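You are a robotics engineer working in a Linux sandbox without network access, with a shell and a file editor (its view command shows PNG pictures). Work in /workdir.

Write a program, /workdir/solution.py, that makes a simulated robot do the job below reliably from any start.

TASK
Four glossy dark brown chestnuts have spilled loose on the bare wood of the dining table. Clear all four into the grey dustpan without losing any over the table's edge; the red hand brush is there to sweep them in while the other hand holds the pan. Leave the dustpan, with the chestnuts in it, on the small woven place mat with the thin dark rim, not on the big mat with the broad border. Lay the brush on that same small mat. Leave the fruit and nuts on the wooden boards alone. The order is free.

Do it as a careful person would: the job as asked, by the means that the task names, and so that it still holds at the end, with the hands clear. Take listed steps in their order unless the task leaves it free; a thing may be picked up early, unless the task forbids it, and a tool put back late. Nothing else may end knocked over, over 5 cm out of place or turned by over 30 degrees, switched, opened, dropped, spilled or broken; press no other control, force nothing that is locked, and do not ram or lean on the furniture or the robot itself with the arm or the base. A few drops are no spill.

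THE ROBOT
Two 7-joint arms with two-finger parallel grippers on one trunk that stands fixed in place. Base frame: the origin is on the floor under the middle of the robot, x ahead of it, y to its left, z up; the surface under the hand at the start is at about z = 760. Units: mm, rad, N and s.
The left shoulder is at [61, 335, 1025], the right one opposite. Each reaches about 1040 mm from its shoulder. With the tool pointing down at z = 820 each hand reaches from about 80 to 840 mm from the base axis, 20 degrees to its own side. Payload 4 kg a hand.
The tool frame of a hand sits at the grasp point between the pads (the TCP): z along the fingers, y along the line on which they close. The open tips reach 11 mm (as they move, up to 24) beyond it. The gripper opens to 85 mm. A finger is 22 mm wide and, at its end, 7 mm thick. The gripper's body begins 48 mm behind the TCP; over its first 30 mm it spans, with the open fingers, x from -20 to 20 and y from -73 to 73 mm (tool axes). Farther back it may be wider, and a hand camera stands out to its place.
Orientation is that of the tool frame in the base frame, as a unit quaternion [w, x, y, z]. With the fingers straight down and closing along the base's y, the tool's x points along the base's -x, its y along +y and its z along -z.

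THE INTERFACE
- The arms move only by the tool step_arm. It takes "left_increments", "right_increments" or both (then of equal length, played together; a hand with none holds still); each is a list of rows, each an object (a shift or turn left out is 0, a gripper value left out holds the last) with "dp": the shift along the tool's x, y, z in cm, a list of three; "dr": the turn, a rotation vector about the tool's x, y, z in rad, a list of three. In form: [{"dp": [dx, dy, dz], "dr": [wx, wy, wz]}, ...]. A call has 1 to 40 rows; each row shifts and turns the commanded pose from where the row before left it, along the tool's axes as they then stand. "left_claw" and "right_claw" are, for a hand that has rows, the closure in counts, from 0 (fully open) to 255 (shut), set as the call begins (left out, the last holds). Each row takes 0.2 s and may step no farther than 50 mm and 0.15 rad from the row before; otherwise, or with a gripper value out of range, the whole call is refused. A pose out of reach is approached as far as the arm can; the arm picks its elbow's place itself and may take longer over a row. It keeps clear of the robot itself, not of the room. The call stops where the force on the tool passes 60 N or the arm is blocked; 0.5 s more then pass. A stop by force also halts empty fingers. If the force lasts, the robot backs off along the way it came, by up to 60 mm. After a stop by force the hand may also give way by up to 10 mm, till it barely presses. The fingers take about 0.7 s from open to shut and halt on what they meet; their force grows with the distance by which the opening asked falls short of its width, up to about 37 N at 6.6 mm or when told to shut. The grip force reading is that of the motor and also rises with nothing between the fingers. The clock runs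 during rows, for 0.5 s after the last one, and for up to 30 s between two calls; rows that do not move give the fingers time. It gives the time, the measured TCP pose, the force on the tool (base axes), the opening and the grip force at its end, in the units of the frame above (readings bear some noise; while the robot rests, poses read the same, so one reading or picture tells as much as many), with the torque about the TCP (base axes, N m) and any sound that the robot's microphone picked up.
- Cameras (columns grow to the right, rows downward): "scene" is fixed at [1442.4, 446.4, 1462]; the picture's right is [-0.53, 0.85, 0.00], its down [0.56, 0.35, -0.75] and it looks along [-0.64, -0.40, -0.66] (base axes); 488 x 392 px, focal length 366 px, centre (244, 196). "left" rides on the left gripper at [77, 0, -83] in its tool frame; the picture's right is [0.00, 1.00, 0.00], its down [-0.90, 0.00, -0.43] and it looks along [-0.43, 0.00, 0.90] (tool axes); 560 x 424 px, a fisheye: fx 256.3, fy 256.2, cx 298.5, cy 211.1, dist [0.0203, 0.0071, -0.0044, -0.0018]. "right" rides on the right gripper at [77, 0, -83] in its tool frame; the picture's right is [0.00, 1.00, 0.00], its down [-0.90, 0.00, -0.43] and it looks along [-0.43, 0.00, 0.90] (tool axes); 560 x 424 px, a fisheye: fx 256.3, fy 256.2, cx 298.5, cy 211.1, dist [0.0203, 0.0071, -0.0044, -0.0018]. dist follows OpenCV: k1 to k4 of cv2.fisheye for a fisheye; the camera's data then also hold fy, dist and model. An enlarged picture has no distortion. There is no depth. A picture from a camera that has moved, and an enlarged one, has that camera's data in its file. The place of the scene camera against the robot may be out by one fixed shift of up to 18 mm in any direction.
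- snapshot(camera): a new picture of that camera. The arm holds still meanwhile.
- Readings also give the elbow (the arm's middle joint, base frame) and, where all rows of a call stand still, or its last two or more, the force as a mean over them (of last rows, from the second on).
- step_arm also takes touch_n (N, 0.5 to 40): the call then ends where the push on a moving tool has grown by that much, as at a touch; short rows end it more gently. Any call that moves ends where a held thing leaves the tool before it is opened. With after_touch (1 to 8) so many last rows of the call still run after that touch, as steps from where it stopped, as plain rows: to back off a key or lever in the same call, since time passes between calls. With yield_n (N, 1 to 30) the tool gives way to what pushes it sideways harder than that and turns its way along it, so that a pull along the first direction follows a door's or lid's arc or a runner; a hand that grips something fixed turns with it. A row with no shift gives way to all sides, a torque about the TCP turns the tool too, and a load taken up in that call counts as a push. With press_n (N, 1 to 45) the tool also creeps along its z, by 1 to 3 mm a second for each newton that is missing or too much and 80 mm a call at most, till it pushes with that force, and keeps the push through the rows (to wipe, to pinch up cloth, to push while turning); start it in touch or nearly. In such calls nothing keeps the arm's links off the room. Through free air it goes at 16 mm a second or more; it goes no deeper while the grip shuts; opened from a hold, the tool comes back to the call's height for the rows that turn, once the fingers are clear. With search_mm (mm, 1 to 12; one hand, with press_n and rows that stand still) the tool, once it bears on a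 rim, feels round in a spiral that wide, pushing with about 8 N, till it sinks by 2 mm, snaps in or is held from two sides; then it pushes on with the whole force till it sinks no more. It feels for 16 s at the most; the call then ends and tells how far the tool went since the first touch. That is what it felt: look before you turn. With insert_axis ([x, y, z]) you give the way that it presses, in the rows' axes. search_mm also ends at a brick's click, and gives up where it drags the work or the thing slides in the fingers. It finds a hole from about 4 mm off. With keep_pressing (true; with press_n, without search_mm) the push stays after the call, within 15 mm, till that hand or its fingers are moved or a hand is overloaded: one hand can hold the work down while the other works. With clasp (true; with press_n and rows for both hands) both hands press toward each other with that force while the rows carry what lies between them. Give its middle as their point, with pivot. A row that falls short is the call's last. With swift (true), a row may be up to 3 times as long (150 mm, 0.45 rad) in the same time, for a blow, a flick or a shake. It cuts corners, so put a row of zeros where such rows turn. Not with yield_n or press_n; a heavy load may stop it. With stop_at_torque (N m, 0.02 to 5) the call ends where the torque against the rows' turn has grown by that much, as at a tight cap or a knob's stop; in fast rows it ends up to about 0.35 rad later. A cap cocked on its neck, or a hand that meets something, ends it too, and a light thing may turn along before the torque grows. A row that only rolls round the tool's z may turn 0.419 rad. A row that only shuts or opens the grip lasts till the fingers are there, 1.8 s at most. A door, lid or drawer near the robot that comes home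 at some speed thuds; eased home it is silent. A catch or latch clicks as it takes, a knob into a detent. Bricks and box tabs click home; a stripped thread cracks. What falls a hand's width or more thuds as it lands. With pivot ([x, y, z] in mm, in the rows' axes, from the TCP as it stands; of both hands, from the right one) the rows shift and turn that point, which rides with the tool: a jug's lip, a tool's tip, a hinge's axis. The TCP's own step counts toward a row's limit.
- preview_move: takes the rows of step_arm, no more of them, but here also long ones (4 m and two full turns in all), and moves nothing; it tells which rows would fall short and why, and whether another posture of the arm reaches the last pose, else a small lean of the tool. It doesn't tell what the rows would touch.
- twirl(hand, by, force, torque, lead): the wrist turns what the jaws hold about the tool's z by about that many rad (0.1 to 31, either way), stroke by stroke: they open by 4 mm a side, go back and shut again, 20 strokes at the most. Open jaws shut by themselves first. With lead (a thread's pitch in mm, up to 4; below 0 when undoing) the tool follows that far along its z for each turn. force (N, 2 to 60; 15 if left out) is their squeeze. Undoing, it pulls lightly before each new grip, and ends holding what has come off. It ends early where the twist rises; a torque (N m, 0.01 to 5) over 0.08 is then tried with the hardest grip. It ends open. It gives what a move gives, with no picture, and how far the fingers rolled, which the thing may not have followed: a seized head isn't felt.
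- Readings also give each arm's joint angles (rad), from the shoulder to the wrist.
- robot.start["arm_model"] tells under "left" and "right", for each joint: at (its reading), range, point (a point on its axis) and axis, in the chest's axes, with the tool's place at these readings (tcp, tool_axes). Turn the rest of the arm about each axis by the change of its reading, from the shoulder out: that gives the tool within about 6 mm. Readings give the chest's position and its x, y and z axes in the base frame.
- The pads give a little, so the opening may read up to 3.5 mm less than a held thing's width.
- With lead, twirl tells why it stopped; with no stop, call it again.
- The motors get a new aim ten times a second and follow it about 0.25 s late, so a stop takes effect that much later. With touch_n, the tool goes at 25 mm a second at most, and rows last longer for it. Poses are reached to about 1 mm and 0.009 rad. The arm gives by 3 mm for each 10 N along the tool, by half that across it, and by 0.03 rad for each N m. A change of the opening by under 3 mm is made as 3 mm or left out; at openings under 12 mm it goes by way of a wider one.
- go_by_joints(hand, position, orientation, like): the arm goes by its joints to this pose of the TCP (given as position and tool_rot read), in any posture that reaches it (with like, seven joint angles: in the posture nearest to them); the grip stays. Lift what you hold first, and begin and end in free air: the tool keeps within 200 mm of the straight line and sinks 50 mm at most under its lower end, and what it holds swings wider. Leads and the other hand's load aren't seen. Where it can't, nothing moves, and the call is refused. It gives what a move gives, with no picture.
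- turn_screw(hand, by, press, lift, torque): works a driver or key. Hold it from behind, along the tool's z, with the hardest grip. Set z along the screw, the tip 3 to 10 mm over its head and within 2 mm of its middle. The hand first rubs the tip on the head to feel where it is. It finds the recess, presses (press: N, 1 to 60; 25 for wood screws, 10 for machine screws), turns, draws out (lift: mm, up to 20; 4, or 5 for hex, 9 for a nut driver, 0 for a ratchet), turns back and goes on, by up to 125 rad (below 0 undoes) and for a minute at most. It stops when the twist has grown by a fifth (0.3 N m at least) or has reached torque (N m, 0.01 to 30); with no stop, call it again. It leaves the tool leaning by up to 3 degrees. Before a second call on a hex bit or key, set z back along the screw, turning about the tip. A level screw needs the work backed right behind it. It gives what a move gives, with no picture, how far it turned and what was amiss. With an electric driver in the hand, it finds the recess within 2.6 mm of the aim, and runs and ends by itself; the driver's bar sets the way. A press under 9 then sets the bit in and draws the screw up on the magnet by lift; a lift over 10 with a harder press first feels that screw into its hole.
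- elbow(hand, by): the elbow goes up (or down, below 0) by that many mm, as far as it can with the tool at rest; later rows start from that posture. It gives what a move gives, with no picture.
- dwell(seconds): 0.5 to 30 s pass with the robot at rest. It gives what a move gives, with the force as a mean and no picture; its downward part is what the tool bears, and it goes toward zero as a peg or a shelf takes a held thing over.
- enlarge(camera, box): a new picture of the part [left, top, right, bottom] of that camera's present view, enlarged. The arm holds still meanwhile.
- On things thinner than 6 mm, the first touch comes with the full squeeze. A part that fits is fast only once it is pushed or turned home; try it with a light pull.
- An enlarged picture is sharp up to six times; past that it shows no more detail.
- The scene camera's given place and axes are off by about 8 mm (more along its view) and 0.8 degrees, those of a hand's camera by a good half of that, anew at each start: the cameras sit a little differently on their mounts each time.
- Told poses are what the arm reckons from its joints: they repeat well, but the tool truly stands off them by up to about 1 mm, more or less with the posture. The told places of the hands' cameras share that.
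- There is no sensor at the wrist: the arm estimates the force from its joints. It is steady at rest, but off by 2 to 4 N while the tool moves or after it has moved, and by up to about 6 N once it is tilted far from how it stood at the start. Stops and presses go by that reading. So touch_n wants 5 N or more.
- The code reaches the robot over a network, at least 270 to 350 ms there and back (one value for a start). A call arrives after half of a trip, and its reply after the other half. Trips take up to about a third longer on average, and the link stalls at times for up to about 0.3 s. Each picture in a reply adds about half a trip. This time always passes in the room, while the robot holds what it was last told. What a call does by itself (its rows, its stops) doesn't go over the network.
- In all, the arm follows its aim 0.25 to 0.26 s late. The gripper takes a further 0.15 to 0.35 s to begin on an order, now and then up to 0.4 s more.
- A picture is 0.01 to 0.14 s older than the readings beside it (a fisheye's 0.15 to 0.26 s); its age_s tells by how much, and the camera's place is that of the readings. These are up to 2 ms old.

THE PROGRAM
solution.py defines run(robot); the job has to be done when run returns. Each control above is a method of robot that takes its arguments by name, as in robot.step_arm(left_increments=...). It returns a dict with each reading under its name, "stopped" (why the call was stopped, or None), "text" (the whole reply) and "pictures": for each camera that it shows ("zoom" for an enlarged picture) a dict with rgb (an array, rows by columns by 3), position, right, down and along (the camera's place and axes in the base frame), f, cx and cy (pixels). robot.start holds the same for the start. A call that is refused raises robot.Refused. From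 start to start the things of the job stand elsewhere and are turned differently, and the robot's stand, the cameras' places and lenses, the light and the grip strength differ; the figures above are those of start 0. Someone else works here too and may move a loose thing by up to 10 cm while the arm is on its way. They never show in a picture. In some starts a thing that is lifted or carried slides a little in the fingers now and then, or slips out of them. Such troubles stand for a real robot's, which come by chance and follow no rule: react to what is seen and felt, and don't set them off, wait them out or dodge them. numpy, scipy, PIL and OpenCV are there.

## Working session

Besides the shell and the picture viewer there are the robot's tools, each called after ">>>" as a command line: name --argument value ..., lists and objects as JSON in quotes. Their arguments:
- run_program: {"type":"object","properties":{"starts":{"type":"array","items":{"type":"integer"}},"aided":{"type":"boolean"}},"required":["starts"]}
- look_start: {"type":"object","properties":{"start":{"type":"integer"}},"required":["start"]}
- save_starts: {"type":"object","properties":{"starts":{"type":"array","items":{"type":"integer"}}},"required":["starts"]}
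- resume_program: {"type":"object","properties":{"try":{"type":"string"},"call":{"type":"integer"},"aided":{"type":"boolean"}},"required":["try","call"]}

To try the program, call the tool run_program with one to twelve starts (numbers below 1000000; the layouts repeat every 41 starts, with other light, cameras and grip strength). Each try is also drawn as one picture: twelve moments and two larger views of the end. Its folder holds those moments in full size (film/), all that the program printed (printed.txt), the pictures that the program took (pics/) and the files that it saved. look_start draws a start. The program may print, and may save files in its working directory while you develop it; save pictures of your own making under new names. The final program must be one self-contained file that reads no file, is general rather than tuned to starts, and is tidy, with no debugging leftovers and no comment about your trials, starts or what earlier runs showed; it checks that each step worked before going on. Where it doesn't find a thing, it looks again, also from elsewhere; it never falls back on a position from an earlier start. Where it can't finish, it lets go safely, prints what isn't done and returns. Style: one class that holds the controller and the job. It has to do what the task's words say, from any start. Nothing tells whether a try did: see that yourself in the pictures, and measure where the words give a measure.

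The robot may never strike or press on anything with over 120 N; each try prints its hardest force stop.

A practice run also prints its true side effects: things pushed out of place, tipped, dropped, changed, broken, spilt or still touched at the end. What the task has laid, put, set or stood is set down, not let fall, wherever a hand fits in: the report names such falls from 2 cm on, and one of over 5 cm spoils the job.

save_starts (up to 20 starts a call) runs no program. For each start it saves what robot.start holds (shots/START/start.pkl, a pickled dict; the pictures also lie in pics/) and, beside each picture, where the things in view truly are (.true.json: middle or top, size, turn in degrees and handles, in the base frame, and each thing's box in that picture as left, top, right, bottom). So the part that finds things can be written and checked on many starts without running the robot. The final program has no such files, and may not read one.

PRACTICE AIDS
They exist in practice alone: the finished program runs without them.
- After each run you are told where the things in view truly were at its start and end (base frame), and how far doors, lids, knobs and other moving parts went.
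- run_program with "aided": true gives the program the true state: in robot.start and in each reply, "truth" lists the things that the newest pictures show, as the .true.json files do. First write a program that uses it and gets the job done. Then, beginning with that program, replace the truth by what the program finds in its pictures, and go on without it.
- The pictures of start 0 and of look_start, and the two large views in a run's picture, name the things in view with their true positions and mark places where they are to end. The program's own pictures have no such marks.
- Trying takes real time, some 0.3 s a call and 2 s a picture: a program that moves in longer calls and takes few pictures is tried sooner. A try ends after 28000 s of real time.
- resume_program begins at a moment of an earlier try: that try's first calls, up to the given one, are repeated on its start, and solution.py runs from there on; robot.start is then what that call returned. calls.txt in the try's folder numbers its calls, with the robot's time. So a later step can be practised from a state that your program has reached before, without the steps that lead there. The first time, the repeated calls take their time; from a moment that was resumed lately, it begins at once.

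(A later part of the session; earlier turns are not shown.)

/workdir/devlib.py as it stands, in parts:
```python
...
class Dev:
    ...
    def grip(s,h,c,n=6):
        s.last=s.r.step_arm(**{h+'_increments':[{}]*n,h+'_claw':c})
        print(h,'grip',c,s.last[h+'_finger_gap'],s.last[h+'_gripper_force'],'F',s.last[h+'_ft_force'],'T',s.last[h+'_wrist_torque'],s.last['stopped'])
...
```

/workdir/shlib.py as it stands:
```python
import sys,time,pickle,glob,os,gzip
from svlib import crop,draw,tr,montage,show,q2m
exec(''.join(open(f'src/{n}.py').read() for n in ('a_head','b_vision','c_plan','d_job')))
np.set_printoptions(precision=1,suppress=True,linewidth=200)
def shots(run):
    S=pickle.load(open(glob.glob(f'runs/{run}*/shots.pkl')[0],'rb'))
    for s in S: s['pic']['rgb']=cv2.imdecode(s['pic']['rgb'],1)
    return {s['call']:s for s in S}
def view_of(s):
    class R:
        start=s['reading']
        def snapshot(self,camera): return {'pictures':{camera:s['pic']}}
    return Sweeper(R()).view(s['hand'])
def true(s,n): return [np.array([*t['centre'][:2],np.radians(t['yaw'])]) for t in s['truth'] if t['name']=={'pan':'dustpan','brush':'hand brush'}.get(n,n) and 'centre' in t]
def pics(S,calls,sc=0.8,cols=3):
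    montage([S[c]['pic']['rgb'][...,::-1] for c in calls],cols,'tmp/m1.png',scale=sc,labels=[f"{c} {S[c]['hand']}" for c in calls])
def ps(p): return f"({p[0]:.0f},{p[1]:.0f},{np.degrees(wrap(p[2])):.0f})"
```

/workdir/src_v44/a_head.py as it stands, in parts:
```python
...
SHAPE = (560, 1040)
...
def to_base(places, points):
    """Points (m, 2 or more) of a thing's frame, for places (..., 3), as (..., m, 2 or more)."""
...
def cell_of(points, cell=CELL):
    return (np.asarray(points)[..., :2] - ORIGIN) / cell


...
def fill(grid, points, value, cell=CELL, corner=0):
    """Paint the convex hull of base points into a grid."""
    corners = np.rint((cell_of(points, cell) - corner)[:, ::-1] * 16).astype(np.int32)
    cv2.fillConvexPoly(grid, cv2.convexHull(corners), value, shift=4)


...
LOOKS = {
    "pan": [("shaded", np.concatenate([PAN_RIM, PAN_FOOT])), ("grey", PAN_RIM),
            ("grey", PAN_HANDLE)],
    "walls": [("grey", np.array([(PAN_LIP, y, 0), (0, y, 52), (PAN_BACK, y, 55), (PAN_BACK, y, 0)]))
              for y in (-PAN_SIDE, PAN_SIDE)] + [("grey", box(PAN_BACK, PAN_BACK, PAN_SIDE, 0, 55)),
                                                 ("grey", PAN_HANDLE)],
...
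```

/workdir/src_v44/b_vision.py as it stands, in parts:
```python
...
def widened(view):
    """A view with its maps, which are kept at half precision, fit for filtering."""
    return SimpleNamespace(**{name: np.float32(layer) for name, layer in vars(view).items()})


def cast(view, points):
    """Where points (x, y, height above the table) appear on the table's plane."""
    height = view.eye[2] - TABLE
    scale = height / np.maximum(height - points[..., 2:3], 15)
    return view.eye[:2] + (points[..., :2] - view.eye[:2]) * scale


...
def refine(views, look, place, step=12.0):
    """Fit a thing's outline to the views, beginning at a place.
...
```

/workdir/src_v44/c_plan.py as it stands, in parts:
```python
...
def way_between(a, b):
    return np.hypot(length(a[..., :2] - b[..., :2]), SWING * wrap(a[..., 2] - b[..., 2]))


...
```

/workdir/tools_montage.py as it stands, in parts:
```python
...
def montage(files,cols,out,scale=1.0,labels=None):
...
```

View /workdir/tmp/m1.png

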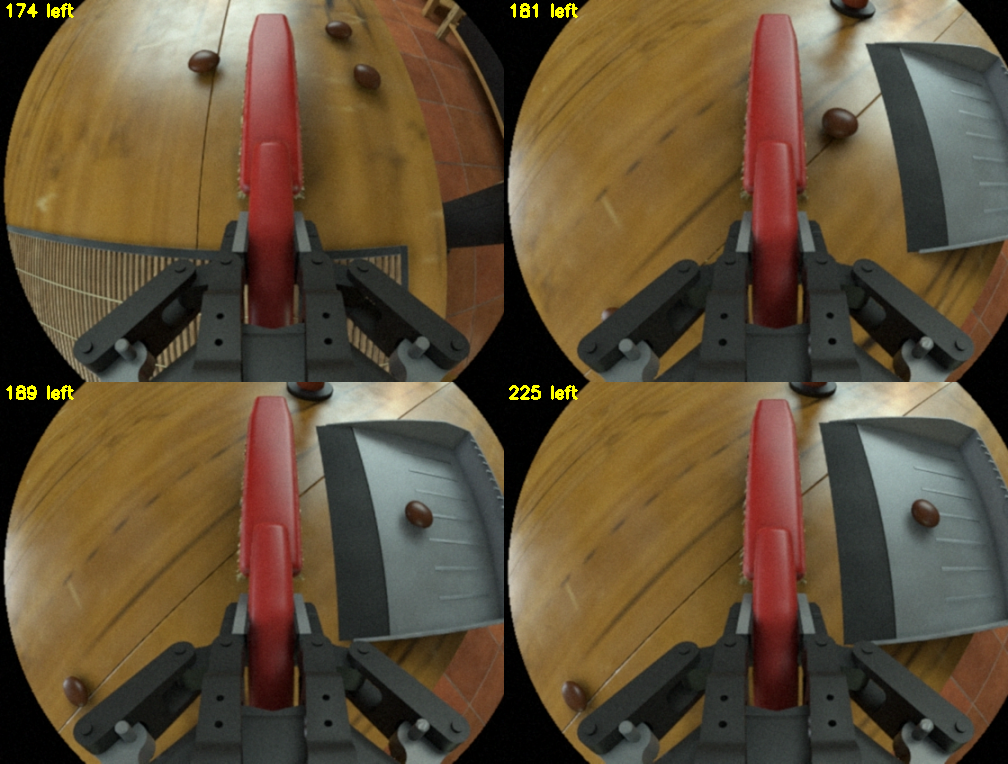

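```bash
cd /workdir && cat > tmp/q.py <<'E'
from shlib import *
import sys
runs=sorted(glob.glob('runs/04[2-7]_start*'))
part=int(sys.argv[1])
for r in runs[part::4]:
    try: S=shots(os.path.basename(r))
    except Exception as e: continue
    o=[]
    for c,s in S.items():
        b=s['things'].get('brush')
        if b is None or not b.grip or b.grip.hand!=s['hand'] or not b.grip.work: continue
        v=view_of(s); f=refine([v],b.look,b.place)
        o.append(f"{c}:{f.quality:.2f}/{way_between(f.place,b.place):.0f}")
    print(os.path.basename(r),' '.join(o),flush=True)
E
nproc; for p in 0 1 2 3; do python3 - $p < tmp/q.py > tmp/q$p.txt 2>&1 & done; wait; cat tmp/q?.txt | sort
```

```text
2
042_start16402 28:0.84/8 75:0.81/8 77:0.81/8 86:0.95/7 92:0.93/6 102:0.97/15 107:1.00/8 115:0.97/17 122:0.83/8 131:0.90/17
042_start16405 69:0.93/4 76:0.90/12 78:0.90/12 87:0.96/9 92:1.00/28 100:1.00/1 107:0.92/4 116:0.94/6
042_start16418 76:0.91/5 83:0.93/20 91:0.99/5 143:0.88/31 159:0.89/6 177:0.97/9 185:0.98/4 190:0.98/3 199:0.97/4 211:0.84/5 219:0.95/2
042_start16419 32:0.87/7 78:0.81/12 87:0.79/17 96:0.76/15 103:0.98/9 112:0.99/6 117:0.99/5 125:0.97/2 132:0.96/9 140:0.97/3 147:0.91/3 155:0.95/2 162:0.96/14 170:0.99/15 182:0.97/3 190:0.97/16 202:0.92/24 210:1.00/23 217:0.92/17 225:1.00/6 256:0.94/3 307:0.67/9
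042_start16422 53:0.87/11 132:0.71/8 139:0.75/8 147:0.84/6 161:0.71/11 169:0.75/9 179:0.88/23 187:0.85/11 199:0.78/14 207:0.84/7 233:0.84/9 284:0.88/6 291:0.89/12 300:0.95/4 312:0.86/5 320:0.93/5
042_start16429 28:0.95/3 64:0.90/15 72:0.95/4 85:0.91/9 94:0.98/7
042_start16437 76:0.81/54 83:0.70/12 85:0.69/12 93:0.65/4 105:0.86/11 113:0.98/39 118:0.98/13 134:0.93/8 139:1.00/3 147:0.99/10 159:0.92/12 167:0.98/4 174:0.91/12 183:0.93/7 281:0.97/3 297:0.97/4 309:0.93/11 317:0.96/4
042_start16438 47:0.95/4 94:0.93/5 102:0.98/4 112:1.00/8 120:0.99/4 127:0.93/5 136:0.94/1 146:1.00/3 155:0.98/8 162:0.91/17 171:0.95/15
046_start16419 32:0.87/15 78:0.82/5 85:0.79/24 94:0.88/10 101:0.93/3 110:0.98/18 115:0.98/13 123:0.96/2 130:0.94/5 138:0.98/24 145:0.91/3 153:0.95/17 160:0.92/12 168:0.99/2 180:0.96/11 188:0.97/14 201:0.90/6 209:0.96/14 216:0.94/3 224:0.99/11 231:0.94/17 239:0.99/11 257:0.95/5 265:1.00/9 431:0.93/4 450:0.99/8 458:0.98/2 474:0.88/2 525:0.88/6 576:0.85/3 627:0.88/8 678:0.86/6 729:0.89/12 775:0.88/8 826:0.86/3 877:0.86/5 928:0.87/6 979:0.91/8 1030:0.88/6 1081:0.91/11 1132:0.88/6 1139:0.81/74 1147:0.77/75 1159:0.81/5 1167:0.75/5 1174:0.90/5 1183:0.95/9
046_start16429 28:0.94/4 129:0.91/33 136:0.90/11 144:0.95/4 156:0.91/7 165:0.98/4 170:1.00/6 179:1.00/5 186:0.92/17 195:0.92/4
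046_start20503 48:0.84/70 140:0.96/25 147:0.98/17 155:0.99/8 167:0.96/15 175:0.97/5 185:0.95/3 193:0.95/4 253:1.00/9 265:0.98/1 273:0.98/11 285:0.95/2 293:0.97/18 309:0.91/4 350:0.93/7 366:0.74/8 371:0.93/1 429:0.82/4 436:0.82/3 444:0.94/3 489:0.97/12 508:0.98/24 516:0.97/19 576:0.87/24 583:0.93/4 591:0.95/1
046_start20510 117:0.88/3 176:0.72/3 183:0.82/3 192:0.79/4 204:0.87/3 213:0.85/11
046_start20517 34:0.90/6 81:0.91/21 88:0.90/7 96:1.00/9 104:0.92/12 113:0.95/4 120:0.92/2 129:1.00/7 161:0.90/3 168:0.89/3 177:0.97/10 184:0.91/5 193:0.99/2 214:0.83/2 221:0.78/2 230:0.93/2 235:0.95/2 243:0.91/3 248:0.91/3 323:0.89/9 328:1.00/4 336:1.00/3 455:0.92/3 462:0.94/6 470:1.00/5 477:0.98/18 486:1.00/6 594:1.53/3 601:1.73/7 609:1.80/8
046_start20529 28:0.94/17 81:0.91/12 89:0.95/11 102:0.92/12 111:0.98/5 116:1.00/9 125:0.99/7 132:0.88/26 141:0.93/4
046_start20533 110:0.96/3 120:0.93/13 128:0.91/18 135:0.94/5 144:0.91/10 151:0.93/35 159:0.95/27 222:1.61/5 239:1.54/10 315:1.50/5 322:1.60/2 330:1.55/15 351:1.49/5 356:1.60/14 364:1.57/8 378:1.55/2 386:1.55/4 418:0.86/15 467:0.91/7 472:0.94/8 481:0.96/13
046_start20538 44:0.90/4 99:0.91/12 107:0.98/6 207:0.93/25 214:0.96/10 222:1.00/16 234:0.94/30 242:0.95/20 247:1.00/11 256:1.00/4 263:0.94/2 272:0.95/6 318:0.98/3 335:0.78/13 353:0.92/11 362:0.94/14 374:0.88/8 382:0.93/10 411:0.93/4
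047_start20501 109:0.98/5 116:0.96/8 124:0.98/5 140:0.94/5 148:0.96/32 165:0.94/11 174:0.95/7
047_start20512 28:0.90/5 102:0.87/3 110:0.92/1 126:0.90/15 134:0.93/2 146:0.88/38 155:0.92/32 167:0.86/12 175:0.89/8 187:0.91/3 195:0.92/2
047_start20518 116:0.86/14 123:0.95/15 131:0.98/9 146:1.00/6 154:0.96/3 161:0.89/28 170:0.96/11 184:1.00/12 192:1.00/8 199:0.89/2 208:0.96/17
047_start20519 34:0.96/8 85:0.94/20 92:0.94/21 100:0.90/5 114:0.96/15 122:0.96/13 136:0.99/8 144:0.99/7 149:0.99/5 157:0.99/4 179:0.98/19 188:1.00/4 195:0.99/5 208:0.99/5 213:1.00/4 221:0.99/4 228:0.98/5 236:0.99/5 252:0.98/4 261:0.98/7 281:1.00/8 295:1.00/7
047_start20522 34:0.87/7 52:0.78/2 88:0.78/3 96:0.88/15 128:0.80/6 140:0.79/3 148:0.83/4 160:0.95/7 168:0.90/4 182:0.79/3 190:0.88/9 229:0.75/15 310:1.00/35 327:1.00/59 388:0.97/30 399:0.93/23 407:0.96/36 417:0.98/12 474:0.79/8 479:0.93/8 488:0.91/21 495:0.84/8 504:0.92/3
047_start20524 34:0.92/4 90:0.87/12 97:0.87/12 106:0.95/19 113:0.93/1 126:0.99/10 142:0.88/6 153:0.98/5 287:0.95/0 296:0.96/2 311:1.00/3 324:0.88/18 335:0.99/9 346:0.98/2 361:1.00/5 387:0.94/6 395:0.89/5 414:0.88/1 423:0.96/5 432:0.93/3 441:0.98/3
047_start20537 174:0.78/77 181:0.60/15 189:0.59/11 225:0.55/12 258:0.58/24 289:0.57/24 322:0.57/17 355:0.55/20 386:0.57/36
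047_start20538 44:0.91/11 96:0.92/20 104:0.98/6 126:0.94/7 134:0.97/10 141:0.94/4 156:0.99/14 163:1.00/19 171:1.00/18 189:0.93/8 199:0.95/3 204:0.97/13 213:0.95/4 220:0.95/9 231:0.96/7
```

```bash
cd /workdir && cat > tmp/q2.py <<'E'
from shlib import *
ims=[]
for run,cs in (('047_start20537',[174,189,225]),('042_start16437',[85,93]),('047_start20519',[179])):
    S=shots(run)
    for c in cs:
        s=S[c]; b=s['things']['brush']; v=widened(view_of(s)); f=refine([view_of(s)],b.look,b.place)
        pts=np.concatenate([cast(v,to_base(b.place,p)) for _,p in LOOKS[b.look]]); m=cell_of(pts).mean(0).astype(int)
        w=np.s_[m[0]-110:m[0]+110,m[1]-110:m[1]+110]
        im=np.dstack([v.weight*255,v.straw*255,v.red*255]).astype(np.uint8)
        for col,p in LOOKS[b.look]:
            q=cell_of(cast(v,to_base(f.place,p)))[:,::-1].astype(np.int32)
            cv2.polylines(im,[cv2.convexHull(q)],True,(255,255,255))
        ims.append(cv2.resize(im[w],None,fx=1.5,fy=1.5))
        lab=np.zeros(SHAPE,np.uint8); fill(lab,cast(v,to_base(b.place,LOOKS[b.look][1][1])),1)
        k=(lab>0)&(v.weight>0)
        print(run,c,f.quality,np.percentile(v.hue[k],[10,50,90]).round(2).tolist(),np.percentile(v.depth[k],[10,50,90]).round(2).tolist())
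montage(ims,3,'tmp/m1.png',scale=1)
E
python3 - < tmp/q2.py
```

```text
047_start20537 174 0.775079723308179 [0.78, 0.94, 0.96] [0.26, 0.48, 0.72]
047_start20537 189 0.5885404590579907 [0.93, 0.95, 0.97] [0.33, 0.52, 0.71]
047_start20537 225 0.5542013742576705 [0.81, 0.95, 0.97] [0.33, 0.49, 0.7]
042_start16437 85 0.6900605728832973 [0.82, 0.92, 0.95] [0.36, 0.53, 0.72]
042_start16437 93 0.6477695919213845 [0.89, 0.93, 0.94] [0.35, 0.54, 0.72]
047_start20519 179 0.979535510483929 [0.88, 0.93, 0.95] [0.57, 0.74, 0.79]
```

View /workdir/tmp/m1.png

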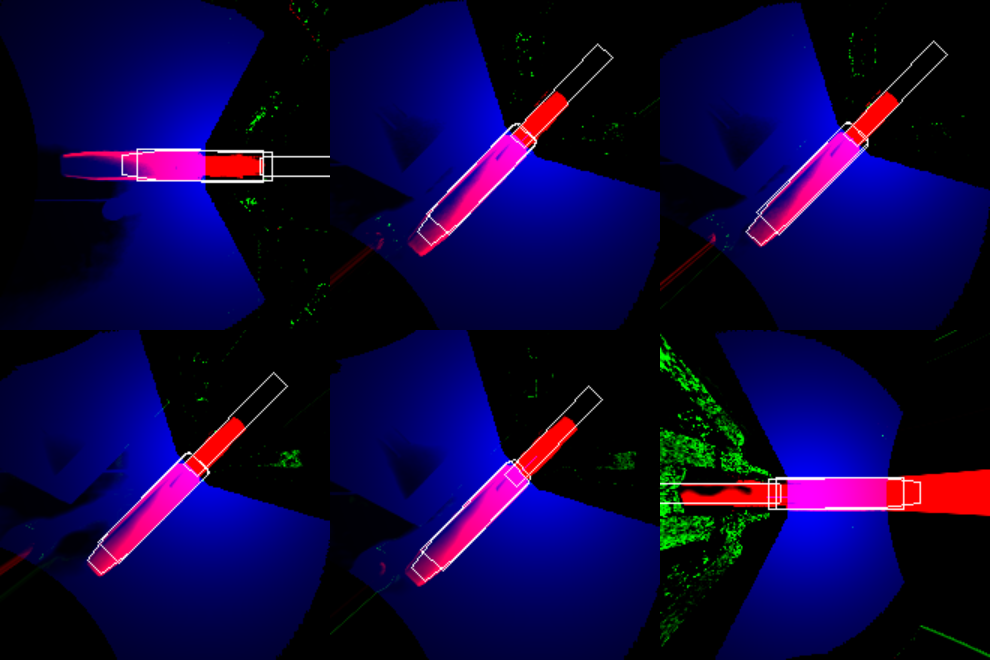

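```bash
cd /workdir && sed -n 1,400p src/c_plan.py
```

```text
# ---------------------------------------------------------------- planning

SHOULDER = {"left": np.array([60.0, 335.0, 1025.0]), "right": np.array([60.0, -335.0, 1025.0])}
UPPER_ARM, FOREARM, WRIST = 421.0, 314.0, 309.5
REACH = 728.0
SWING = 130.0          # mm of way that a turn of one rad counts for
REGRIP = 500.0         # mm of way that a change of grip counts for
HEAD = 60.0            # the middle of the bristles along the brush
BEHIND = 34.0          # from a chestnut's middle to the brush's face where that comes down
DEEP = 78.0            # how far into the pan the brush's face goes
DROOP = 7.0            # a held thing that touches down this much early has slid in the fingers
OTHER = {"pan": "brush", "brush": "pan"}


def string(start, end, radius):
    """Balls (x, y, z, radius) along a line."""
    count = int(length(np.subtract(end, start)) / (1.4 * radius)) + 2
    return np.column_stack([np.linspace(start, end, count), np.full(count, radius)])


def spread(x0, x1, half):
    """Nine points over a rectangle along x."""
    return np.array([(x, y) for x in (x0, (x0 + x1) / 2, x1) for y in (-half, 0, half)], float)


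def make_grips(name, ways):
    """Grips from rows of: grasp point, the camera's side, tilts, width, cost, fit for the work."""
    return [SimpleNamespace(name=name, hand=hand, point=np.array(point, float), yaw=yaw, tilt=tilt,
                            width=width, cost=cost, work=work)
            for hand in HANDS for point, yaw, tilts, width, cost, work in ways for tilt in tilts]


def pan_body():
    ways = [((-85, 0, 44), 0, (0.75,), 22, 0, True), ((-85, 0, 44), 0, (0.35,), 22, 60, True),
            ((-85, 0, 44), 0, (0, 0.95), 22, 100, False),
            ((-100, 0, 47), np.pi, (0, 0.4), 22, 60, False)]
    for wall in (-121, 121):
        ways += [((20, wall, 34), np.pi, (0, 0.4, 0.75), 3, 130, False),
                 ((45, wall, 28), np.pi, (1.0,), 3, 400, False),
                 ((20, wall, 35), 0, (0, 0.4), 3, 140, False),
                 ((-42, 0.55 * wall, 38), -np.copysign(np.pi / 2, wall), (0.4, 0.8), 3, 180, False)]
    balls = np.concatenate([
        mirrored(string((160, 111, 8), (-32, 111, 44), 14)),
        string((-32, -90, 44), (-32, 90, 44), 14), string((160, -90, 0), (160, 90, 0), 14),
        mirrored(string((10, 50, 0), (115, 50, 0), 50)), string((-55, 0, 44), (-160, 0, 55), 13)])
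    return SimpleNamespace(balls=balls, grips=make_grips("pan", ways), overhang=-25,
                           foot=box(-10, 100, 55, 0, 0), middle=np.array([[45.0, 0]]),
                           sole=spread(PAN_BACK, PAN_LIP, PAN_SIDE))


def brush_body(side):
    """The brush on its bristles (side 0), or toppled with them pointing to that side."""
    y, z = (-24 * side, 26) if side else (0, 62)
    ways = [((-49, y, z), 0, (0.3,), 22, 0, True), ((-54, y, z), 0, (0.7,), 22, 100, True),
            ((-46, y, z), np.pi, (0,), 22, 100, True), ((-46, y, z), np.pi, (0.4,), 22, 60, False),
            ((-46, y, z), 0, (0,), 22, 40, False), ((-105, y, z + 4), 0, (0.8,), 22, 300, False)]
    if side:
        slant = 0.065 * side
        ways = [(point, yaw + slant, *rest) for point, yaw, *rest in ways]
        balls = np.concatenate([mirrored(string((0, 19, 18), (122, 19, 18), 21)),
                                string((-30, y, 18), (-130, 1.2 * y, 18), 13)])
    else:
        ways += [((30, 0, 56), np.pi, (0, 0.4, 0.8), 36, 70, False),
                 ((60, 0, 56), 0, (0, 0.5), 36, 100, False),
                 ((100, 0, 56), np.pi, (0.4, 0.8), 36, 250, False)]
        balls = np.concatenate([string((0, 0, 45), (122, 0, 45), 21),
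                                string((-30, 0, 60), (-130, 0, 66), 13)])
    face = 39.0 if side else 19.0
    return SimpleNamespace(balls=balls, grips=make_grips("brush", ways), face=face, overhang=60,
                           foot=box(-14, 136, face, 0, 0), middle=np.array([[25.0, 0]]),
                           sole=spread(-14, 136, face), side=side)


BODIES = {"pan": pan_body(), "brush": brush_body(0), UPTURNED: brush_body(0),
          "brush, bristles left": brush_body(1), "brush, bristles right": brush_body(-1)}


def upright(yaw, tilt):
    """Tool axes with the camera toward yaw and the fingers leaning that way by tilt."""
    c, s = np.cos(tilt), np.sin(tilt)
    return turn(np.multiply.outer(yaw, [0, 0, 1.0])) @ np.array([[c, 0, s], [0, -1, 0], [s, 0, -c]])


def tool_pose(grip, places, lift=0.0):
    places = np.asarray(places, float)
    position = to_base(places, grip.point[None])[..., 0, :] + [0, 0, TABLE + lift]
    return position, upright(places[..., 2] + grip.yaw, grip.tilt)


def dot(a, b):
    return (a * b).sum(-1)


def posture(hand, position, rotation):
    """The arm with its elbow up: wrist, elbow, the tool's roll, and the slack to its limits."""
    x, y, z = np.moveaxis(rotation, -1, 0)
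    wrist = position - WRIST * z
    far = length(wrist - SHOULDER[hand])[..., None]
    along = (wrist - SHOULDER[hand]) / far
    side = np.cross([0, 0, 1.0], along)
    side /= length(side)[..., None] + 1e-9
    out = np.minimum((UPPER_ARM ** 2 - FOREARM ** 2 + far ** 2) / (2 * far), UPPER_ARM)
    up = np.sqrt(UPPER_ARM ** 2 - out ** 2)
    elbow = SHOULDER[hand] + out * along + up * np.cross(along, side)
    forearm = (wrist - elbow) / length(wrist - elbow)[..., None]
    straight = dot(forearm, z)
    hinge = side - (dot(side, z) / (1.001 + straight))[..., None] * (forearm + z)
    roll = np.arctan2(dot(hinge, x), -dot(hinge, y))
    slack = np.min([REACH - far[..., 0], far[..., 0] - 280, wrist[..., 0] - 90,
                    200 * (straight + 0.33), 200 * (2.7 - np.abs(roll))], 0)
    return wrist, elbow, roll, slack


def arm_balls(hand, position, rotation, gap, elbow=None):
    """Balls (x, y, height above the table, radius) that stand for a hand and its arm."""
    wrist, elbow_up = posture(hand, position, rotation)[:2]
    elbow = elbow_up if elbow is None else elbow
    own = np.concatenate([
        mirrored([(0, gap / 2 + 3, 11, 12), (0, gap / 2 + 10, -20, 17), (0, 46, -58, 26)]),
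        [(77, 0, -95, 30), (0, 0, -100, 45), (0, 0, -160, 48), (0, 0, -230, 48)]])
    centres = [position[..., None, :] + own[:, :3] @ np.swapaxes(rotation, -1, -2)]
    for start, end in ((wrist, elbow), (elbow, SHOULDER[hand])):
        shares = np.arange(4)[:, None] / 4
        centres.append(start[..., None, :] + shares * (end - start)[..., None, :])
    centres = np.concatenate(centres, -2) - [0, 0, TABLE]
    radii = np.broadcast_to(np.append(own[:, 3], [55.0] * 8), centres.shape[:-1])
    return np.concatenate([centres, radii[..., None]], -1)


def obstacle_field(heights):
    """Distance to the other things, with a margin, in cells of (height, x, y)."""
    grown = np.maximum(cv2.dilate(heights, disc(2)), cv2.dilate(heights * (heights > 90), disc(3)))
    solid = COARSE * np.arange(34)[:, None, None] < grown + COARSE * (grown > 0)
    field = np.full((76,) + heights.shape, 120, np.float32)
    field[:34] = np.minimum(COARSE * ndimage.distance_transform_edt(~solid) - COARSE / 2, 120)
    return field


def voxel_of(points):
    return np.concatenate([points[..., 2:3] / COARSE, cell_of(points, COARSE)], -1)


def balls_of(thing):
    """Balls that stand for a thing and for the arm that holds it."""
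    balls = to_base(thing.place, BODIES[thing.look].balls)
    if thing.grip is None:
        return balls
    pose = tool_pose(thing.grip, thing.place)
    return np.concatenate([balls, arm_balls(thing.grip.hand, *pose, thing.grip.width)], -2)


def make_space(scene, balls=()):
    """The room that is left beside the other things, these balls and the chestnuts."""
    field = scene.field.copy()

    def add(ball):
        middle, reach = voxel_of(ball), ball[3] / COARSE + 8
        window = tuple(slice(int(np.clip(m - reach, 0, n)), int(np.clip(m + reach + 1, 0, n)))
                       for m, n in zip(middle, field.shape))
        apart = np.sqrt(sum((axis - m) ** 2 for axis, m in zip(np.ogrid[window], middle)))
        np.minimum(field[window], COARSE * apart - ball[3] - 6, out=field[window])

    for ball in balls:
        add(ball)
    flat = field[:10].min(0)
    nuts = np.full(flat.shape, 200.0)
    for nut in scene.nuts:
        add(np.array([*nut, 0, 12]))
        nuts = np.minimum(nuts, length(COARSE_GRID - nut) - NUT_RADIUS)
    return SimpleNamespace(field=field, flats=np.stack([flat, nuts]), edge=scene.edge,
                           mat=scene.mat, nuts=scene.nuts, refused=scene.refused)


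def on_table(space, points):
    return to_local(space.edge, points)[..., 0]


def on_mat(space, points):
    return (MAT_SIZE / 2 - np.abs(to_local(space.mat, points))).min(-1)


def toll(slack, comfort):
    """0 with comfortable slack, 3 with almost none, and no way without."""
    return np.where(slack > 0, 3 * ramp(slack, comfort, 0) ** 2, np.inf)


def way_between(a, b):
    return np.hypot(length(a[..., :2] - b[..., :2]), SWING * wrap(a[..., 2] - b[..., 2]))


def thing_room(space, look, places):
    """How far a thing keeps from obstacles and from chestnuts, and its weight from the edge."""
    body = BODIES[look]
    balls = to_base(places, body.balls)
    room, nuts = (sample(space.flats, balls, COARSE) - balls[..., 3]).min(-1)
    inland = on_table(space, to_base(places, body.middle))[..., 0]
    return np.minimum(room, inland + body.overhang), nuts, inland


def pose_room(space, hand, position, rotation, gap):
    """The least slack of the arm in its limits and beside obstacles."""
    slack = posture(hand, position, rotation)[3]
    for other, spot, axes in space.refused:
        if other == hand:
            apart = length(position - spot) + 150 * length((rotation - axes).reshape(-1, 9))
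            slack = np.minimum(slack, apart - 70)
    able = slack > -80
    balls = arm_balls(hand, position[able], rotation[able], gap)
    index = np.clip(np.rint(voxel_of(balls)).astype(int), 0, np.array(space.field.shape) - 1)
    clear = (space.field[tuple(np.moveaxis(index, -1, 0))] - balls[..., 3]).min(-1)
    slack[able] = np.minimum(slack[able], clear)
    return slack


def arm_room(space, grip, places):
    poses = tool_pose(grip, places.reshape(-1, 3))
    return pose_room(space, grip.hand, *poses, grip.width + 30).reshape(places.shape[:-1])


def footing(space, look, places):
    """How far a thing's foot keeps from the table's edge."""
    return on_table(space, to_base(places, BODIES[look].foot)).min(-1)


def astride(space, look, places):
    """Whether a thing is over the mat's edge, or nearly."""
    inside = on_mat(space, to_base(places, BODIES[look].balls[:, :2]))
    return (inside.max(-1) > -25) & (inside.min(-1) < 15)


def nut_gap(scene, look, places):
    """How far a thing keeps from the chestnuts."""
    balls = to_base(places, BODIES[look].balls)
    return (nearest(balls, scene.nuts) - balls[..., 3]).min(-1) - NUT_RADIUS


def rest_room(space, look, places):
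    """How well a thing can be left at places: on the table, level and clear of chestnuts."""
    room = np.minimum(footing(space, look, places) - 5, thing_room(space, look, places)[1] - 12)
    if look == "brush":
        inside = on_mat(space, to_base(places, BODIES[look].foot))
        room = np.minimum(room, np.maximum(inside.min(-1), -inside.max(-1)) - 5)
    return room


def excused(slack, places, start_slack, start):
    """A thing that is already in a tight spot may leave it."""
    return slack + max(4 - start_slack, 0) * ramp(way_between(places, start), 150, 70)


def thing_toll(space, thing, places):
    """The cost of a mm of way. It is high over chestnuts, which a drooping thing would push."""
    room, nuts, inland = thing_room(space, thing.look, places)
    room = excused(room, places, thing_room(space, thing.look, thing.place)[0], thing.place)
    return (1 + toll(room, 35) + 2 * ramp(nuts, 20, 5) + 45 * ramp(nuts, 10, 0)
            + 10 * ramp(inland, 85, 15) + 0.7 * astride(space, thing.look, places))


def arm_toll(space, thing, grip, places):
    slack = arm_room(space, grip, places)
    if grip is thing.grip:
        slack = excused(slack, places, arm_room(space, grip, thing.place), thing.place)
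    return toll(slack, 25)


def line(a, b, step=8.0):
    """Places from a to b, turning the short way."""
    change = np.append(b[:2] - a[:2], wrap(b[2] - a[2]))
    return a + np.linspace(0, 1, int(way_between(a, b) / step) + 2)[:, None] * change


def trace(path, step=8.0):
    return np.concatenate([path[:1]] + [line(a, b, step)[1:] for a, b in zip(path, path[1:])])


def line_cost(space, thing, grip, a, b):
    places = line(a, b)
    tolls = thing_toll(space, thing, places) + arm_toll(space, thing, grip, places)
    return tolls.mean() * max(way_between(a, b), 1e-3)


def straighten(space, thing, grip, path):
    """Cut the corners of a path wherever that costs no more."""
    steps = [np.nan_to_num(line_cost(space, thing, grip, a, b), posinf=12 * way_between(a, b))
             for a, b in zip(path, path[1:])]
    kept = [0]
    while kept[-1] < len(path) - 1:
        first = kept[-1]
        kept.append(next((last for last in range(len(path) - 1, first + 1, -1)
                          if line_cost(space, thing, grip, path[first], path[last])
                          <= 1.05 * sum(steps[first:last])), first + 1))
    return path[kept]


def all_places(xs, ys):
    return np.stack(np.meshgrid(xs, ys, np.arange(24) * np.pi / 12), -1).reshape(-1, 3)


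def lattice(space, step):
    places = all_places(np.arange(100, 1200, step), np.arange(-1150, 1151, step))
    return places[(on_table(space, places) > -70) & (length(places[:, :2]) < 1180)]


def plan_legs(space, thing, grips, end, end_cost):
    """The cheapest legs that take a thing to an end, with a change of grip between them.

    end is a place to try beside the lattice, and end_cost(grip, places, is_end) is the cost of
    stopping at places. None if there is no way.
    """
    held = thing.grip
    if held and end_cost(held, end[None], np.array([True]))[0] == 0:
        straight = line_cost(space, thing, held, thing.place, end)
        if straight < 2 * way_between(thing.place, end) + 100:
            return [SimpleNamespace(grip=held, path=np.array([thing.place, end]), leave=False)]
    nodes = np.concatenate([[thing.place, end], lattice(space, 25.0)])
    base = np.concatenate([thing_toll(space, thing, part) for part in np.array_split(nodes, 10)])
    usable = np.isfinite(base)
    nodes, base, is_end = nodes[usable], base[usable], (np.arange(len(nodes)) == 1)[usable]
    count = len(nodes)
    tree = cKDTree(np.column_stack([nodes[:, :2], SWING * heading(nodes[:, 2])]))
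    a, b = tree.query_pairs(44, output_type="ndarray").T
    span = way_between(nodes[a], nodes[b]) + 0.01
    rest = REGRIP + 40 * toll(rest_room(space, thing.look, nodes), 25)
    grips = list(grips) + ([held] if held else [])
    tolls = [arm_toll(space, thing, grip, nodes) for grip in grips]

    arrival = np.where(np.arange(count) == 0, 0.0, np.inf)
    stages, best = [], (np.inf, 0, 0, 0)
    while len(stages) < 5 and arrival.min() < best[0]:
        costs, parents = np.full((len(grips), count), np.inf), {}
        for number, (grip, extra) in enumerate(zip(grips, tolls)):
            entry = arrival + (0 if grip is held else grip.cost + 120 * extra)
            sources = np.flatnonzero(np.isfinite(entry))
            if not len(sources) or (held and (grip is held) == bool(stages)):
                continue
            weight = span * (base[a] + extra[a] + base[b] + extra[b]) / 2
            ok = np.isfinite(weight)
            graph = sparse.csr_matrix(
                (np.concatenate([weight[ok], weight[ok], entry[sources] + 1]),
                 (np.concatenate([a[ok], b[ok], np.full(len(sources), count)]),
                  np.concatenate([b[ok], a[ok], sources]))), (count + 1, count + 1))
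            reached, parents[number] = dijkstra(graph, indices=count, return_predecessors=True)
            costs[number] = reached[:count] + 60 * extra
            near = np.flatnonzero(costs[number] < best[0])
            if len(near):
                total = costs[number, near] + end_cost(grip, nodes[near], is_end[near])
                best = min(best, (total.min(), len(stages), number, near[total.argmin()]))
        stages.append((parents, costs.argmin(0)))
        arrival = costs.min(0) + rest
    if not np.isfinite(best[0]):
        return None

    _, last, number, node = best
    legs = []
    for stage in range(last, -1, -1):
        number = number if stage == last else stages[stage][1][node]
        parents, path = stages[stage][0][number], [node]
        while parents[path[-1]] != count:
            path.append(parents[path[-1]])
        node = path[-1]
        legs.insert(0, SimpleNamespace(grip=grips[number], leave=stage < last, path=straighten(
            space, thing, grips[number], nodes[path[::-1]])))
    return legs


def changed(thing, **values):
    return SimpleNamespace(**{**vars(thing), **values})


def after(things, legs):
    """The things as they will be after these legs."""
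    things = dict(things)
    for leg in legs:
        things[leg.grip.name] = changed(things[leg.grip.name], place=leg.path[-1],
                                        grip=None if leg.leave else changed(leg.grip))
    return things


def free_grips(thing, other):
    """Grips by a hand that doesn't hold the other thing, and that spare the thing's load."""
    return [grip for grip in BODIES[thing.look].grips
            if not (other and other.grip and other.grip.hand == grip.hand)
            and (length(thing.load - grip.point[:2]) > 50 * (grip.width < 10)).all()]


def plan_bring(scene, things, name, goals):
    """Legs that bring a thing to its goal, the other one making way or freeing its hand."""
    thing, other, goal = things[name], things[OTHER[name]], goals[name]

    def arrived(grip, _, is_end):
        fits = goal.grip is None or same_grip(grip, goal.grip)
        return np.where(is_end & fits, 0, np.inf)

    def plan(beside, hands_beside):
        space = make_space(scene, balls_of(beside) if beside else ())
        return plan_legs(space, thing, free_grips(thing, hands_beside), goal.place, arrived)

    legs = plan(other, other)
```

```bash
cd /workdir && sed -n 400,730p src/c_plan.py
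```

```text
    legs = plan(other, other)
    if legs and len(legs) <= 3:
        return legs
    wished = plan(None, other) or (other.grip and plan(None, None))
    if not wished or (legs and len(legs) <= len(wished) + 1):
        return legs
    swept = make_space(scene, np.concatenate([
        balls_of(changed(thing, place=place, grip=leg.grip))
        for leg in wished for place in trace(leg.path, 60.0)]))
    needed = {leg.grip.hand for leg in wished}
    later = make_space(scene, balls_of(changed(thing, place=goal.place, grip=goal.grip)))
    next_grips = [grip for grip in free_grips(other, goal) if grip.work]

    def aside(grip, places, is_end):
        stays = rest_room(swept, other.look, places)
        if grip.hand not in needed:
            stays = np.minimum(stays, arm_room(swept, grip, places))
        handy = np.max([arm_room(later, own, places) for own in next_grips], 0) > 10
        return (60 * (toll(thing_room(swept, other.look, places)[0] - 15, 30) + toll(stays, 20))
                + np.where(is_end, 0, 300) + REGRIP * (not grip.work and grip.hand not in needed)
                + 3 * REGRIP * ~handy)

    first = plan_legs(make_space(scene, balls_of(thing)), other, free_grips(other, thing),
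                      goals[OTHER[name]].place, aside)
    if not first:
        return legs
    first[-1].leave = first[-1].grip.hand in needed
    other = after(things, first)[OTHER[name]]
    second = plan(other, other)
    return first + second if second else legs


def plan_rest(scene, things, name):
    """The leg that takes a held thing to where it can be left; none if it can be left as it is.

    A brush that has drooped may fall over, so it gets room on both sides if there is any.
    """
    thing = things[name]
    space = make_space(scene, balls_of(things[OTHER[name]]))
    for spare in (50, 0) if thing.look == "brush" and thing.sag > DROOP else (0,):
        def room(places):
            spots = np.array([in_frame(places, 0, y, 0) for y in (-spare, 0, spare)])
            return np.minimum(rest_room(space, thing.look, spots),
                              thing_room(space, thing.look, spots)[0]).min(0)

        legs = [] if room(thing.place) > 0 else plan_legs(
            space, thing, [], thing.place, lambda _grip, spots, _is_end: 60 * toll(room(spots), 20))
        if legs is not None:
            return legs
    return None


def plan_draw_out(scene, things):
    """The leg that takes the brush out of the pan by its mouth; none if it isn't in there."""
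    pan, brush = things["pan"], things["brush"]
    x, y = to_local(pan.place, to_base(brush.place, BODIES[brush.look].balls[:, :2])).T
    inside = (x > PAN_BACK) & (x < PAN_LIP + 15) & (np.abs(y) < PAN_SIDE)
    head = BODIES[brush.look].balls[:, 0] >= 0
    if not (inside & head).any():
        return []
    out = (PAN_LIP + 55 - x[head].min()) * np.append(heading(pan.place[2]), 0)
    path, space = np.array([brush.place, brush.place + out]), make_space(scene, balls_of(pan))
    grip = brush.grip or max(free_grips(brush, pan), key=lambda grip: min(
        arm_room(space, grip, line(*path)).min(), 20) - 0.02 * grip.cost)
    return [SimpleNamespace(grip=grip, path=path, leave=False)]


def same_grip(a, b):
    if a is None or b is None:
        return a is b
    return all(np.array_equal(value, vars(b)[key]) for key, value in vars(a).items())


def plan_in_turn(scene, things, goals, first):
    """Legs that bring one thing to its goal, then the other, and so on till both are there."""
    def there(thing, goal):
        return way_between(thing.place, goal.place) < 1 and same_grip(thing.grip, goal.grip)

    legs = []
    for name in (first, OTHER[first]) * 2:
        if not there(after(things, legs)[name], goals[name]):
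            more = plan_bring(scene, after(things, legs), name, goals)
            if not more:
                return None
            more[-1].leave = goals[name].grip is None
            legs += more
    return legs if all(there(t, goals[name]) for name, t in after(things, legs).items()) else None


def effort(legs):
    return sum(150 + REGRIP * leg.leave + way_between(leg.path[1:], leg.path[:-1]).sum()
               for leg in legs)


def plan_goals(scene, things, goals):
    """Legs that bring pan and brush to their goals; a goal without a grip is to be left there."""
    plans = [plan_in_turn(scene, things, goals, "pan")]
    if plans[0] is None or len(plans[0]) > 2:
        plans.append(plan_in_turn(scene, things, goals, "brush"))
    return min((legs for legs in plans if legs is not None), key=effort, default=None)


def in_frame(frames, x, y, yaw):
    """Places given in the frames of other places; all broadcast."""
    frames = np.asarray(frames, float)
    c, s = np.cos(frames[..., 2]), np.sin(frames[..., 2])
    return np.stack(np.broadcast_arrays(frames[..., 0] + c * x - s * y,
                                        frames[..., 1] + s * x + c * y, frames[..., 2] + yaw), -1)


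def work_grips(space, thing, places):
    """For each row of places, the cheapest working grip that holds the thing at all of them."""
    grips = [grip for grip in BODIES[thing.look].grips
             if grip.work and (grip.hand == space.brush_hand) == (grip.name == "brush")]
    costs = np.array([
        60 * toll(arm_room(space, grip, places).min(-1), 25)
        + (0 if same_grip(grip, thing.grip) else grip.cost + REGRIP * bool(thing.grip))
        for grip in grips])
    return costs.min(0), np.array(grips, object)[costs.argmin(0)]


def rate_strokes(space, brush, frames, first, last, across, side):
    """Strokes along the -x of frames: the brush's face from first to last, its middle at across.

    Gives each one's places, cost and grip, and which chestnuts it takes along. A brush that
    lies on its side goes bristles first wherever it can.
    """
    along = first[:, None] + (last - first)[:, None] * np.linspace(0, 1, 7)
    places = in_frame(frames[:, None], along + BODIES[brush.look].face,
                      (across - side * HEAD)[:, None], side[:, None] * np.pi / 2)
    room, nut_room, inland = thing_room(space, brush.look, places)
    cost, grips = work_grips(space, brush, places)
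    cost += 60 * (toll(room.min(1), 30) + toll(nut_room[:, 0] - 7, 8)) + 0.5 * (first - last)
    cost += 400 * ramp(inland[:, 0], 70, -20) + 2000 * (side == -BODIES[brush.look].side)

    x, y = np.moveaxis(to_local(frames[:, None], space.nuts), -1, 0)
    off = np.abs(y - across[:, None])
    met = (x < first[:, None] + 15) & (x > last[:, None] - 25) & (off < 100)
    taken = met & (off < 57)
    start = on_table(space, space.nuts)
    ends = in_frame(frames[:, None], last[:, None] - NUT_RADIUS, y, 0)
    inward = -np.cos(frames[:, 2:] - space.edge[2])
    danger = (80 * toll(on_table(space, ends) - np.minimum(start, 70), 40)
              + 60 * toll(sample(space.flats[0], ends, COARSE) - 10, 70)
              + 900 * ramp(start, 70, 30) * ramp(inward, 0.5, 0) + 200 * ramp(off, 35, 57))
    cost += np.where(met, danger + ~taken * (300 + 900 * ramp(start, 90, 40)), 0).sum(1)
    return places, cost, grips, taken


def rate_pans(space, pan, places):
    """The cost and the grip of holding the pan at places, ready for chestnuts."""
    room, nut_room, _ = thing_room(space, "pan", places)
    cost, grips = work_grips(space, pan, places[:, None])
    way = way_between(places, pan.place)
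    cost += np.where(way < 1, 0, 300 + 0.5 * way + 60 * (toll(room, 30) + toll(nut_room - 8, 15)))
    lip = to_base(places, [(PAN_LIP, -70), (PAN_LIP, 70)])
    front = to_base(places, [(x, y) for x in (PAN_LIP, 120, 70) for y in (-PAN_SIDE, 0, PAN_SIDE)])
    cost += 60 * toll(on_table(space, lip).min(-1), 40)
    cost += 250 * ((on_mat(space, front).max(-1) > -5) & (on_mat(space, lip).min(-1) < 5))
    return cost, grips


def rate_sweeps(space, things, pans, x, y):
    """Sweeps into the pan at these places, of a chestnut at x and y in its frame."""
    cost, pan_grips = rate_pans(space, things["pan"], pans)
    fit = np.repeat(np.flatnonzero(np.isfinite(cost) & (np.abs(y) < 56) & (x > DEEP)), 2)
    pans, cost, pan_grips, x, y = (value[fit] for value in (pans, cost, pan_grips, x, y))
    strokes, extra, grips, taken = rate_strokes(
        space, things["brush"], pans, np.maximum(x + BEHIND, PAN_LIP + 35), np.full(len(x), DEEP),
        np.clip(y - np.clip(y, -30, 30), -14, 14), np.resize([1, -1], len(x)))
    cost += extra + 2 * np.abs(y)
    return [SimpleNamespace(cost=cost[k] - 300 * max(taken[k].sum() - 1, 0), inside=True,
                            pan=pans[k], pan_grip=pan_grips[k], stroke=strokes[k], grip=grips[k],
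                            taken=taken[k], direction=-heading(pans[k, 2]))
            for k in np.flatnonzero(np.isfinite(cost))]


def direct_sweeps(space, things):
    nuts = space.nuts
    index, yaw, gap, offset = (axis.ravel() for axis in np.meshgrid(
        np.arange(len(nuts)), np.arange(24) * np.pi / 12, [55, 100, 160, 240], [-30, 0, 30]))
    pans = in_frame(np.column_stack([nuts[index], yaw]), -PAN_LIP - gap, offset, 0)
    pans = np.concatenate([[things["pan"].place] * len(nuts), pans])
    return rate_sweeps(space, things, pans,
                       *to_local(pans, nuts[np.append(np.arange(len(nuts)), index)]).T)


def gathering_sweeps(space, things):
    """Strokes that only bring a chestnut in front of the pan, or nearer to there."""
    pans = np.concatenate([[things["pan"].place], lattice(space, 50.0)])
    mouth = PAN_LIP + 110
    ready = rate_sweeps(space, things, pans, np.full(len(pans), mouth), np.zeros(len(pans)))
    if not ready:
        return []
    mouths = to_base([way.pan for way in ready], [(mouth, 0)])[:, 0]
    index, yaw, far, across, side = (axis.ravel() for axis in np.meshgrid(
        np.arange(len(space.nuts)), np.arange(24) * np.pi / 12, [60.0, 110, 170, 240, 320],
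        [-55.0, -30, 0, 30, 55], [1, -1]))
    frames = np.column_stack([space.nuts[index], yaw])
    strokes, cost, grips, taken = rate_strokes(
        space, things["brush"], frames, np.full(len(far), BEHIND), NUT_RADIUS - far, across, side)
    ways = []
    for k in np.flatnonzero(np.isfinite(cost)):
        left = length(mouths - in_frame(frames[k], -far[k], 0, 0)[:2])
        rest = np.array([way.cost for way in ready]) + 5 * np.maximum(left - 25, 0)
        rest[left > length(mouths - frames[k, :2]) - 40] = np.inf
        for best in np.argsort(rest)[:2]:
            ways.append(changed(ready[best], cost=250 + cost[k] + rest[best], stroke=strokes[k],
                                grip=grips[k], taken=taken[k], inside=False,
                                direction=-heading(yaw[k])))
    return [way for way in ways if np.isfinite(way.cost)]


def keeps_apart(things, way):
    """Whether the brush and its arm stay clear of the pan and its arm all through a stroke."""
    still = balls_of(changed(things["pan"], place=way.pan, grip=way.pan_grip))
    moving = balls_of(changed(things["brush"], place=way.stroke, grip=way.grip))
    apart = length(moving[..., None, :3] - still[:, :3]) - moving[..., None, 3] - still[:, 3]
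    brush, pan = (len(BODIES[things[name].look].balls) for name in ("brush", "pan"))
    ahead = to_base(way.stroke[-1], [(10, 0), (HEAD, 0), (110, 0)]) + 40 * way.direction
    pushed = (nearest(still[:pan], ahead) - still[:pan, 3]).min()
    return apart[:, brush:, pan:].min() > 30 and (way.inside or min(apart.min(), pushed - 15) > 15)


def plan_sweep(scene, things):
    """The next stroke, and the legs that make pan and brush ready for it; None if there is none."""
    spaces = [changed(make_space(scene), brush_hand=hand) for hand in HANDS]
    ways = []
    for sweeps in (direct_sweeps, gathering_sweeps):
        if all(way.cost > 600 or not keeps_apart(things, way) for way in ways):
            ways += [way for space in spaces for way in sweeps(space, things)]
    tried = []
    for way in sorted(ways, key=lambda way: way.cost):
        if any(way_between(way.pan, old.pan) + way_between(way.stroke[0], old.stroke[0]) < 120
               for old in tried) or not keeps_apart(things, way):
            continue
        legs = plan_goals(scene, things, {
            "pan": SimpleNamespace(place=way.pan, grip=way.pan_grip),
            "brush": SimpleNamespace(place=way.stroke[0], grip=way.grip)})
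        if legs is not None:
            return way, legs
        tried.append(way)
        if len(tried) == 8:
            break
    return None


def mat_places(space, thing):
    """Places for a thing that lie wholly on the mat, the cheapest first, and their costs."""
    local = all_places(np.arange(-260, 261, 10.0), np.arange(-170, 171, 10.0))
    places = np.concatenate([[thing.place], in_frame(space.mat, *local.T)])
    margin = mat_margin(space, thing.look, places)
    places, margin = places[margin > 8], margin[margin > 8]
    way = way_between(places, thing.place)
    holds = [60 * toll(arm_room(space, grip, places), 25) + grip.cost * (grip is not thing.grip)
             + (0 if grip is thing.grip else 2 * REGRIP if thing.grip else 0)
             for grip in free_grips(thing, None) + ([thing.grip] if thing.grip else [])]
    cost = np.where((way < 1) & (thing.grip is None), -2000,
                    np.min(holds, 0) + 0.5 * way + 150 * toll(margin - 8, 30))
    order = np.argsort(cost)[:np.isfinite(cost).sum()]
    return places[order], cost[order]


def mat_margin(space, look, places):
    return on_mat(space, to_base(places, np.concatenate([p for _, p in LOOKS[look]]))).min(-1)


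def plan_tidy(scene, things):
    """Legs that leave pan and brush on the mat, side by side; None if there are none."""
    space = make_space(scene)
    (pans, pan_cost), (brushes, brush_cost) = (mat_places(space, things[name]) for name in OTHER)
    pans, pan_cost = (value[::len(pans) // 500 + 1] for value in (pans, pan_cost))
    brushes, brush_cost = (value[:6000][::min(len(brushes), 6000) // 1500 + 1]
                           for value in (brushes, brush_cost))
    points = to_base(brushes, BODIES[things["brush"].look].balls)
    cost = np.empty((len(pans), len(brushes)))
    for row, pan in enumerate(pans):
        local = to_local(pan, points)
        apart = np.min([length(np.maximum(np.abs(local - middle) - half, 0)) for middle, half in
                        (((64, 0), (108, PAN_SIDE)), ((-107, 0), (65, 11)))], 0) - points[..., 3]
        cost[row] = pan_cost[row] + brush_cost + 100 * toll(apart.min(-1) - 20, 40)
    for _ in range(8):
        if not np.isfinite(cost).any():
            break
        row, column = np.unravel_index(cost.argmin(), cost.shape)
        legs = plan_goals(scene, things, {
            "pan": SimpleNamespace(place=pans[row], grip=None),
            "brush": SimpleNamespace(place=brushes[column], grip=None)})
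        if legs is not None:
            return legs
        unlike = way_between(pans, pans[row])[:, None] + way_between(brushes, brushes[column])
        cost[unlike < 120] = np.inf
    return None


def plan_drag(scene, things, home):
    """How to press on a free spot of the mat, and the path that drags the mat home by it."""
    shift, spin = home[:2] - scene.mat[:2], wrap(2 * (home[2] - scene.mat[2])) / 2
    starts = in_frame(scene.mat, *all_places(np.arange(-250, 251, 20), np.arange(-160, 161, 20)).T)
    x, y = (starts[:, :2] - scene.mat[:2]).T
    turns = (x * shift[1] - y * shift[0]) / (MAT_SIZE @ MAT_SIZE / 12)
    ends = starts + np.column_stack([shift[0] - turns * y, shift[1] + turns * x, turns])
    beside = make_space(scene, np.concatenate([balls_of(thing) for thing in things.values()]))
    grips, space = make_grips("mat", [((0, 0, 30), 0, (0, 0.3), 0, 0, False)]), make_space(scene)
    rooms = [np.minimum(arm_room(beside, grip, starts), arm_room(space, grip, ends))
             for grip in grips]
    costs = toll(np.array(rooms), 25) + 10 * np.abs(turns - spin)
    number, best = np.unravel_index(costs.argmin(), costs.shape)
    return (grips[number], line(starts[best], ends[best])) if np.isfinite(costs.min()) else None


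def plan_topple(scene, things):
    """The hand and the poses that roll the upturned brush by its bristles onto a free side."""
    place, space = things["brush"].place, make_space(scene, balls_of(things["pan"]))
    rolls = np.linspace(0, 1.05, 15)
    c, s = np.cos(rolls), np.sin(rolls)
    ways = []
    for side, look in ((1, "brush, bristles left"), (-1, "brush, bristles right")):
        room, nuts, inland = thing_room(space, look, in_frame(place, 0, 45 * side, 0))
        cost = 9 * ramp(min(room, nuts), 30, -30) + toll(inland - 10, 60)
        positions = to_base(place, np.column_stack(
            [np.full(15, 35), side * (14 - 14 * c + 54 * s), TABLE + 54 * c + 22 * s]))
        turns = turn(np.outer(-side * rolls, [*heading(place[2]), 0]))
        for hand, yaw, tilt in itertools.product(HANDS, (0, np.pi), (0, 0.35, 0.7)):
            rotations = turns @ upright(place[2] + yaw, tilt)
            slack = pose_room(space, hand, positions, rotations, 55).min()
            ways.append((cost + toll(slack, 40) + tilt, hand, list(zip(positions, rotations))))
    cost, hand, poses = min(ways, key=lambda way: way[0])
    return (hand, poses) if np.isfinite(cost) else None
```

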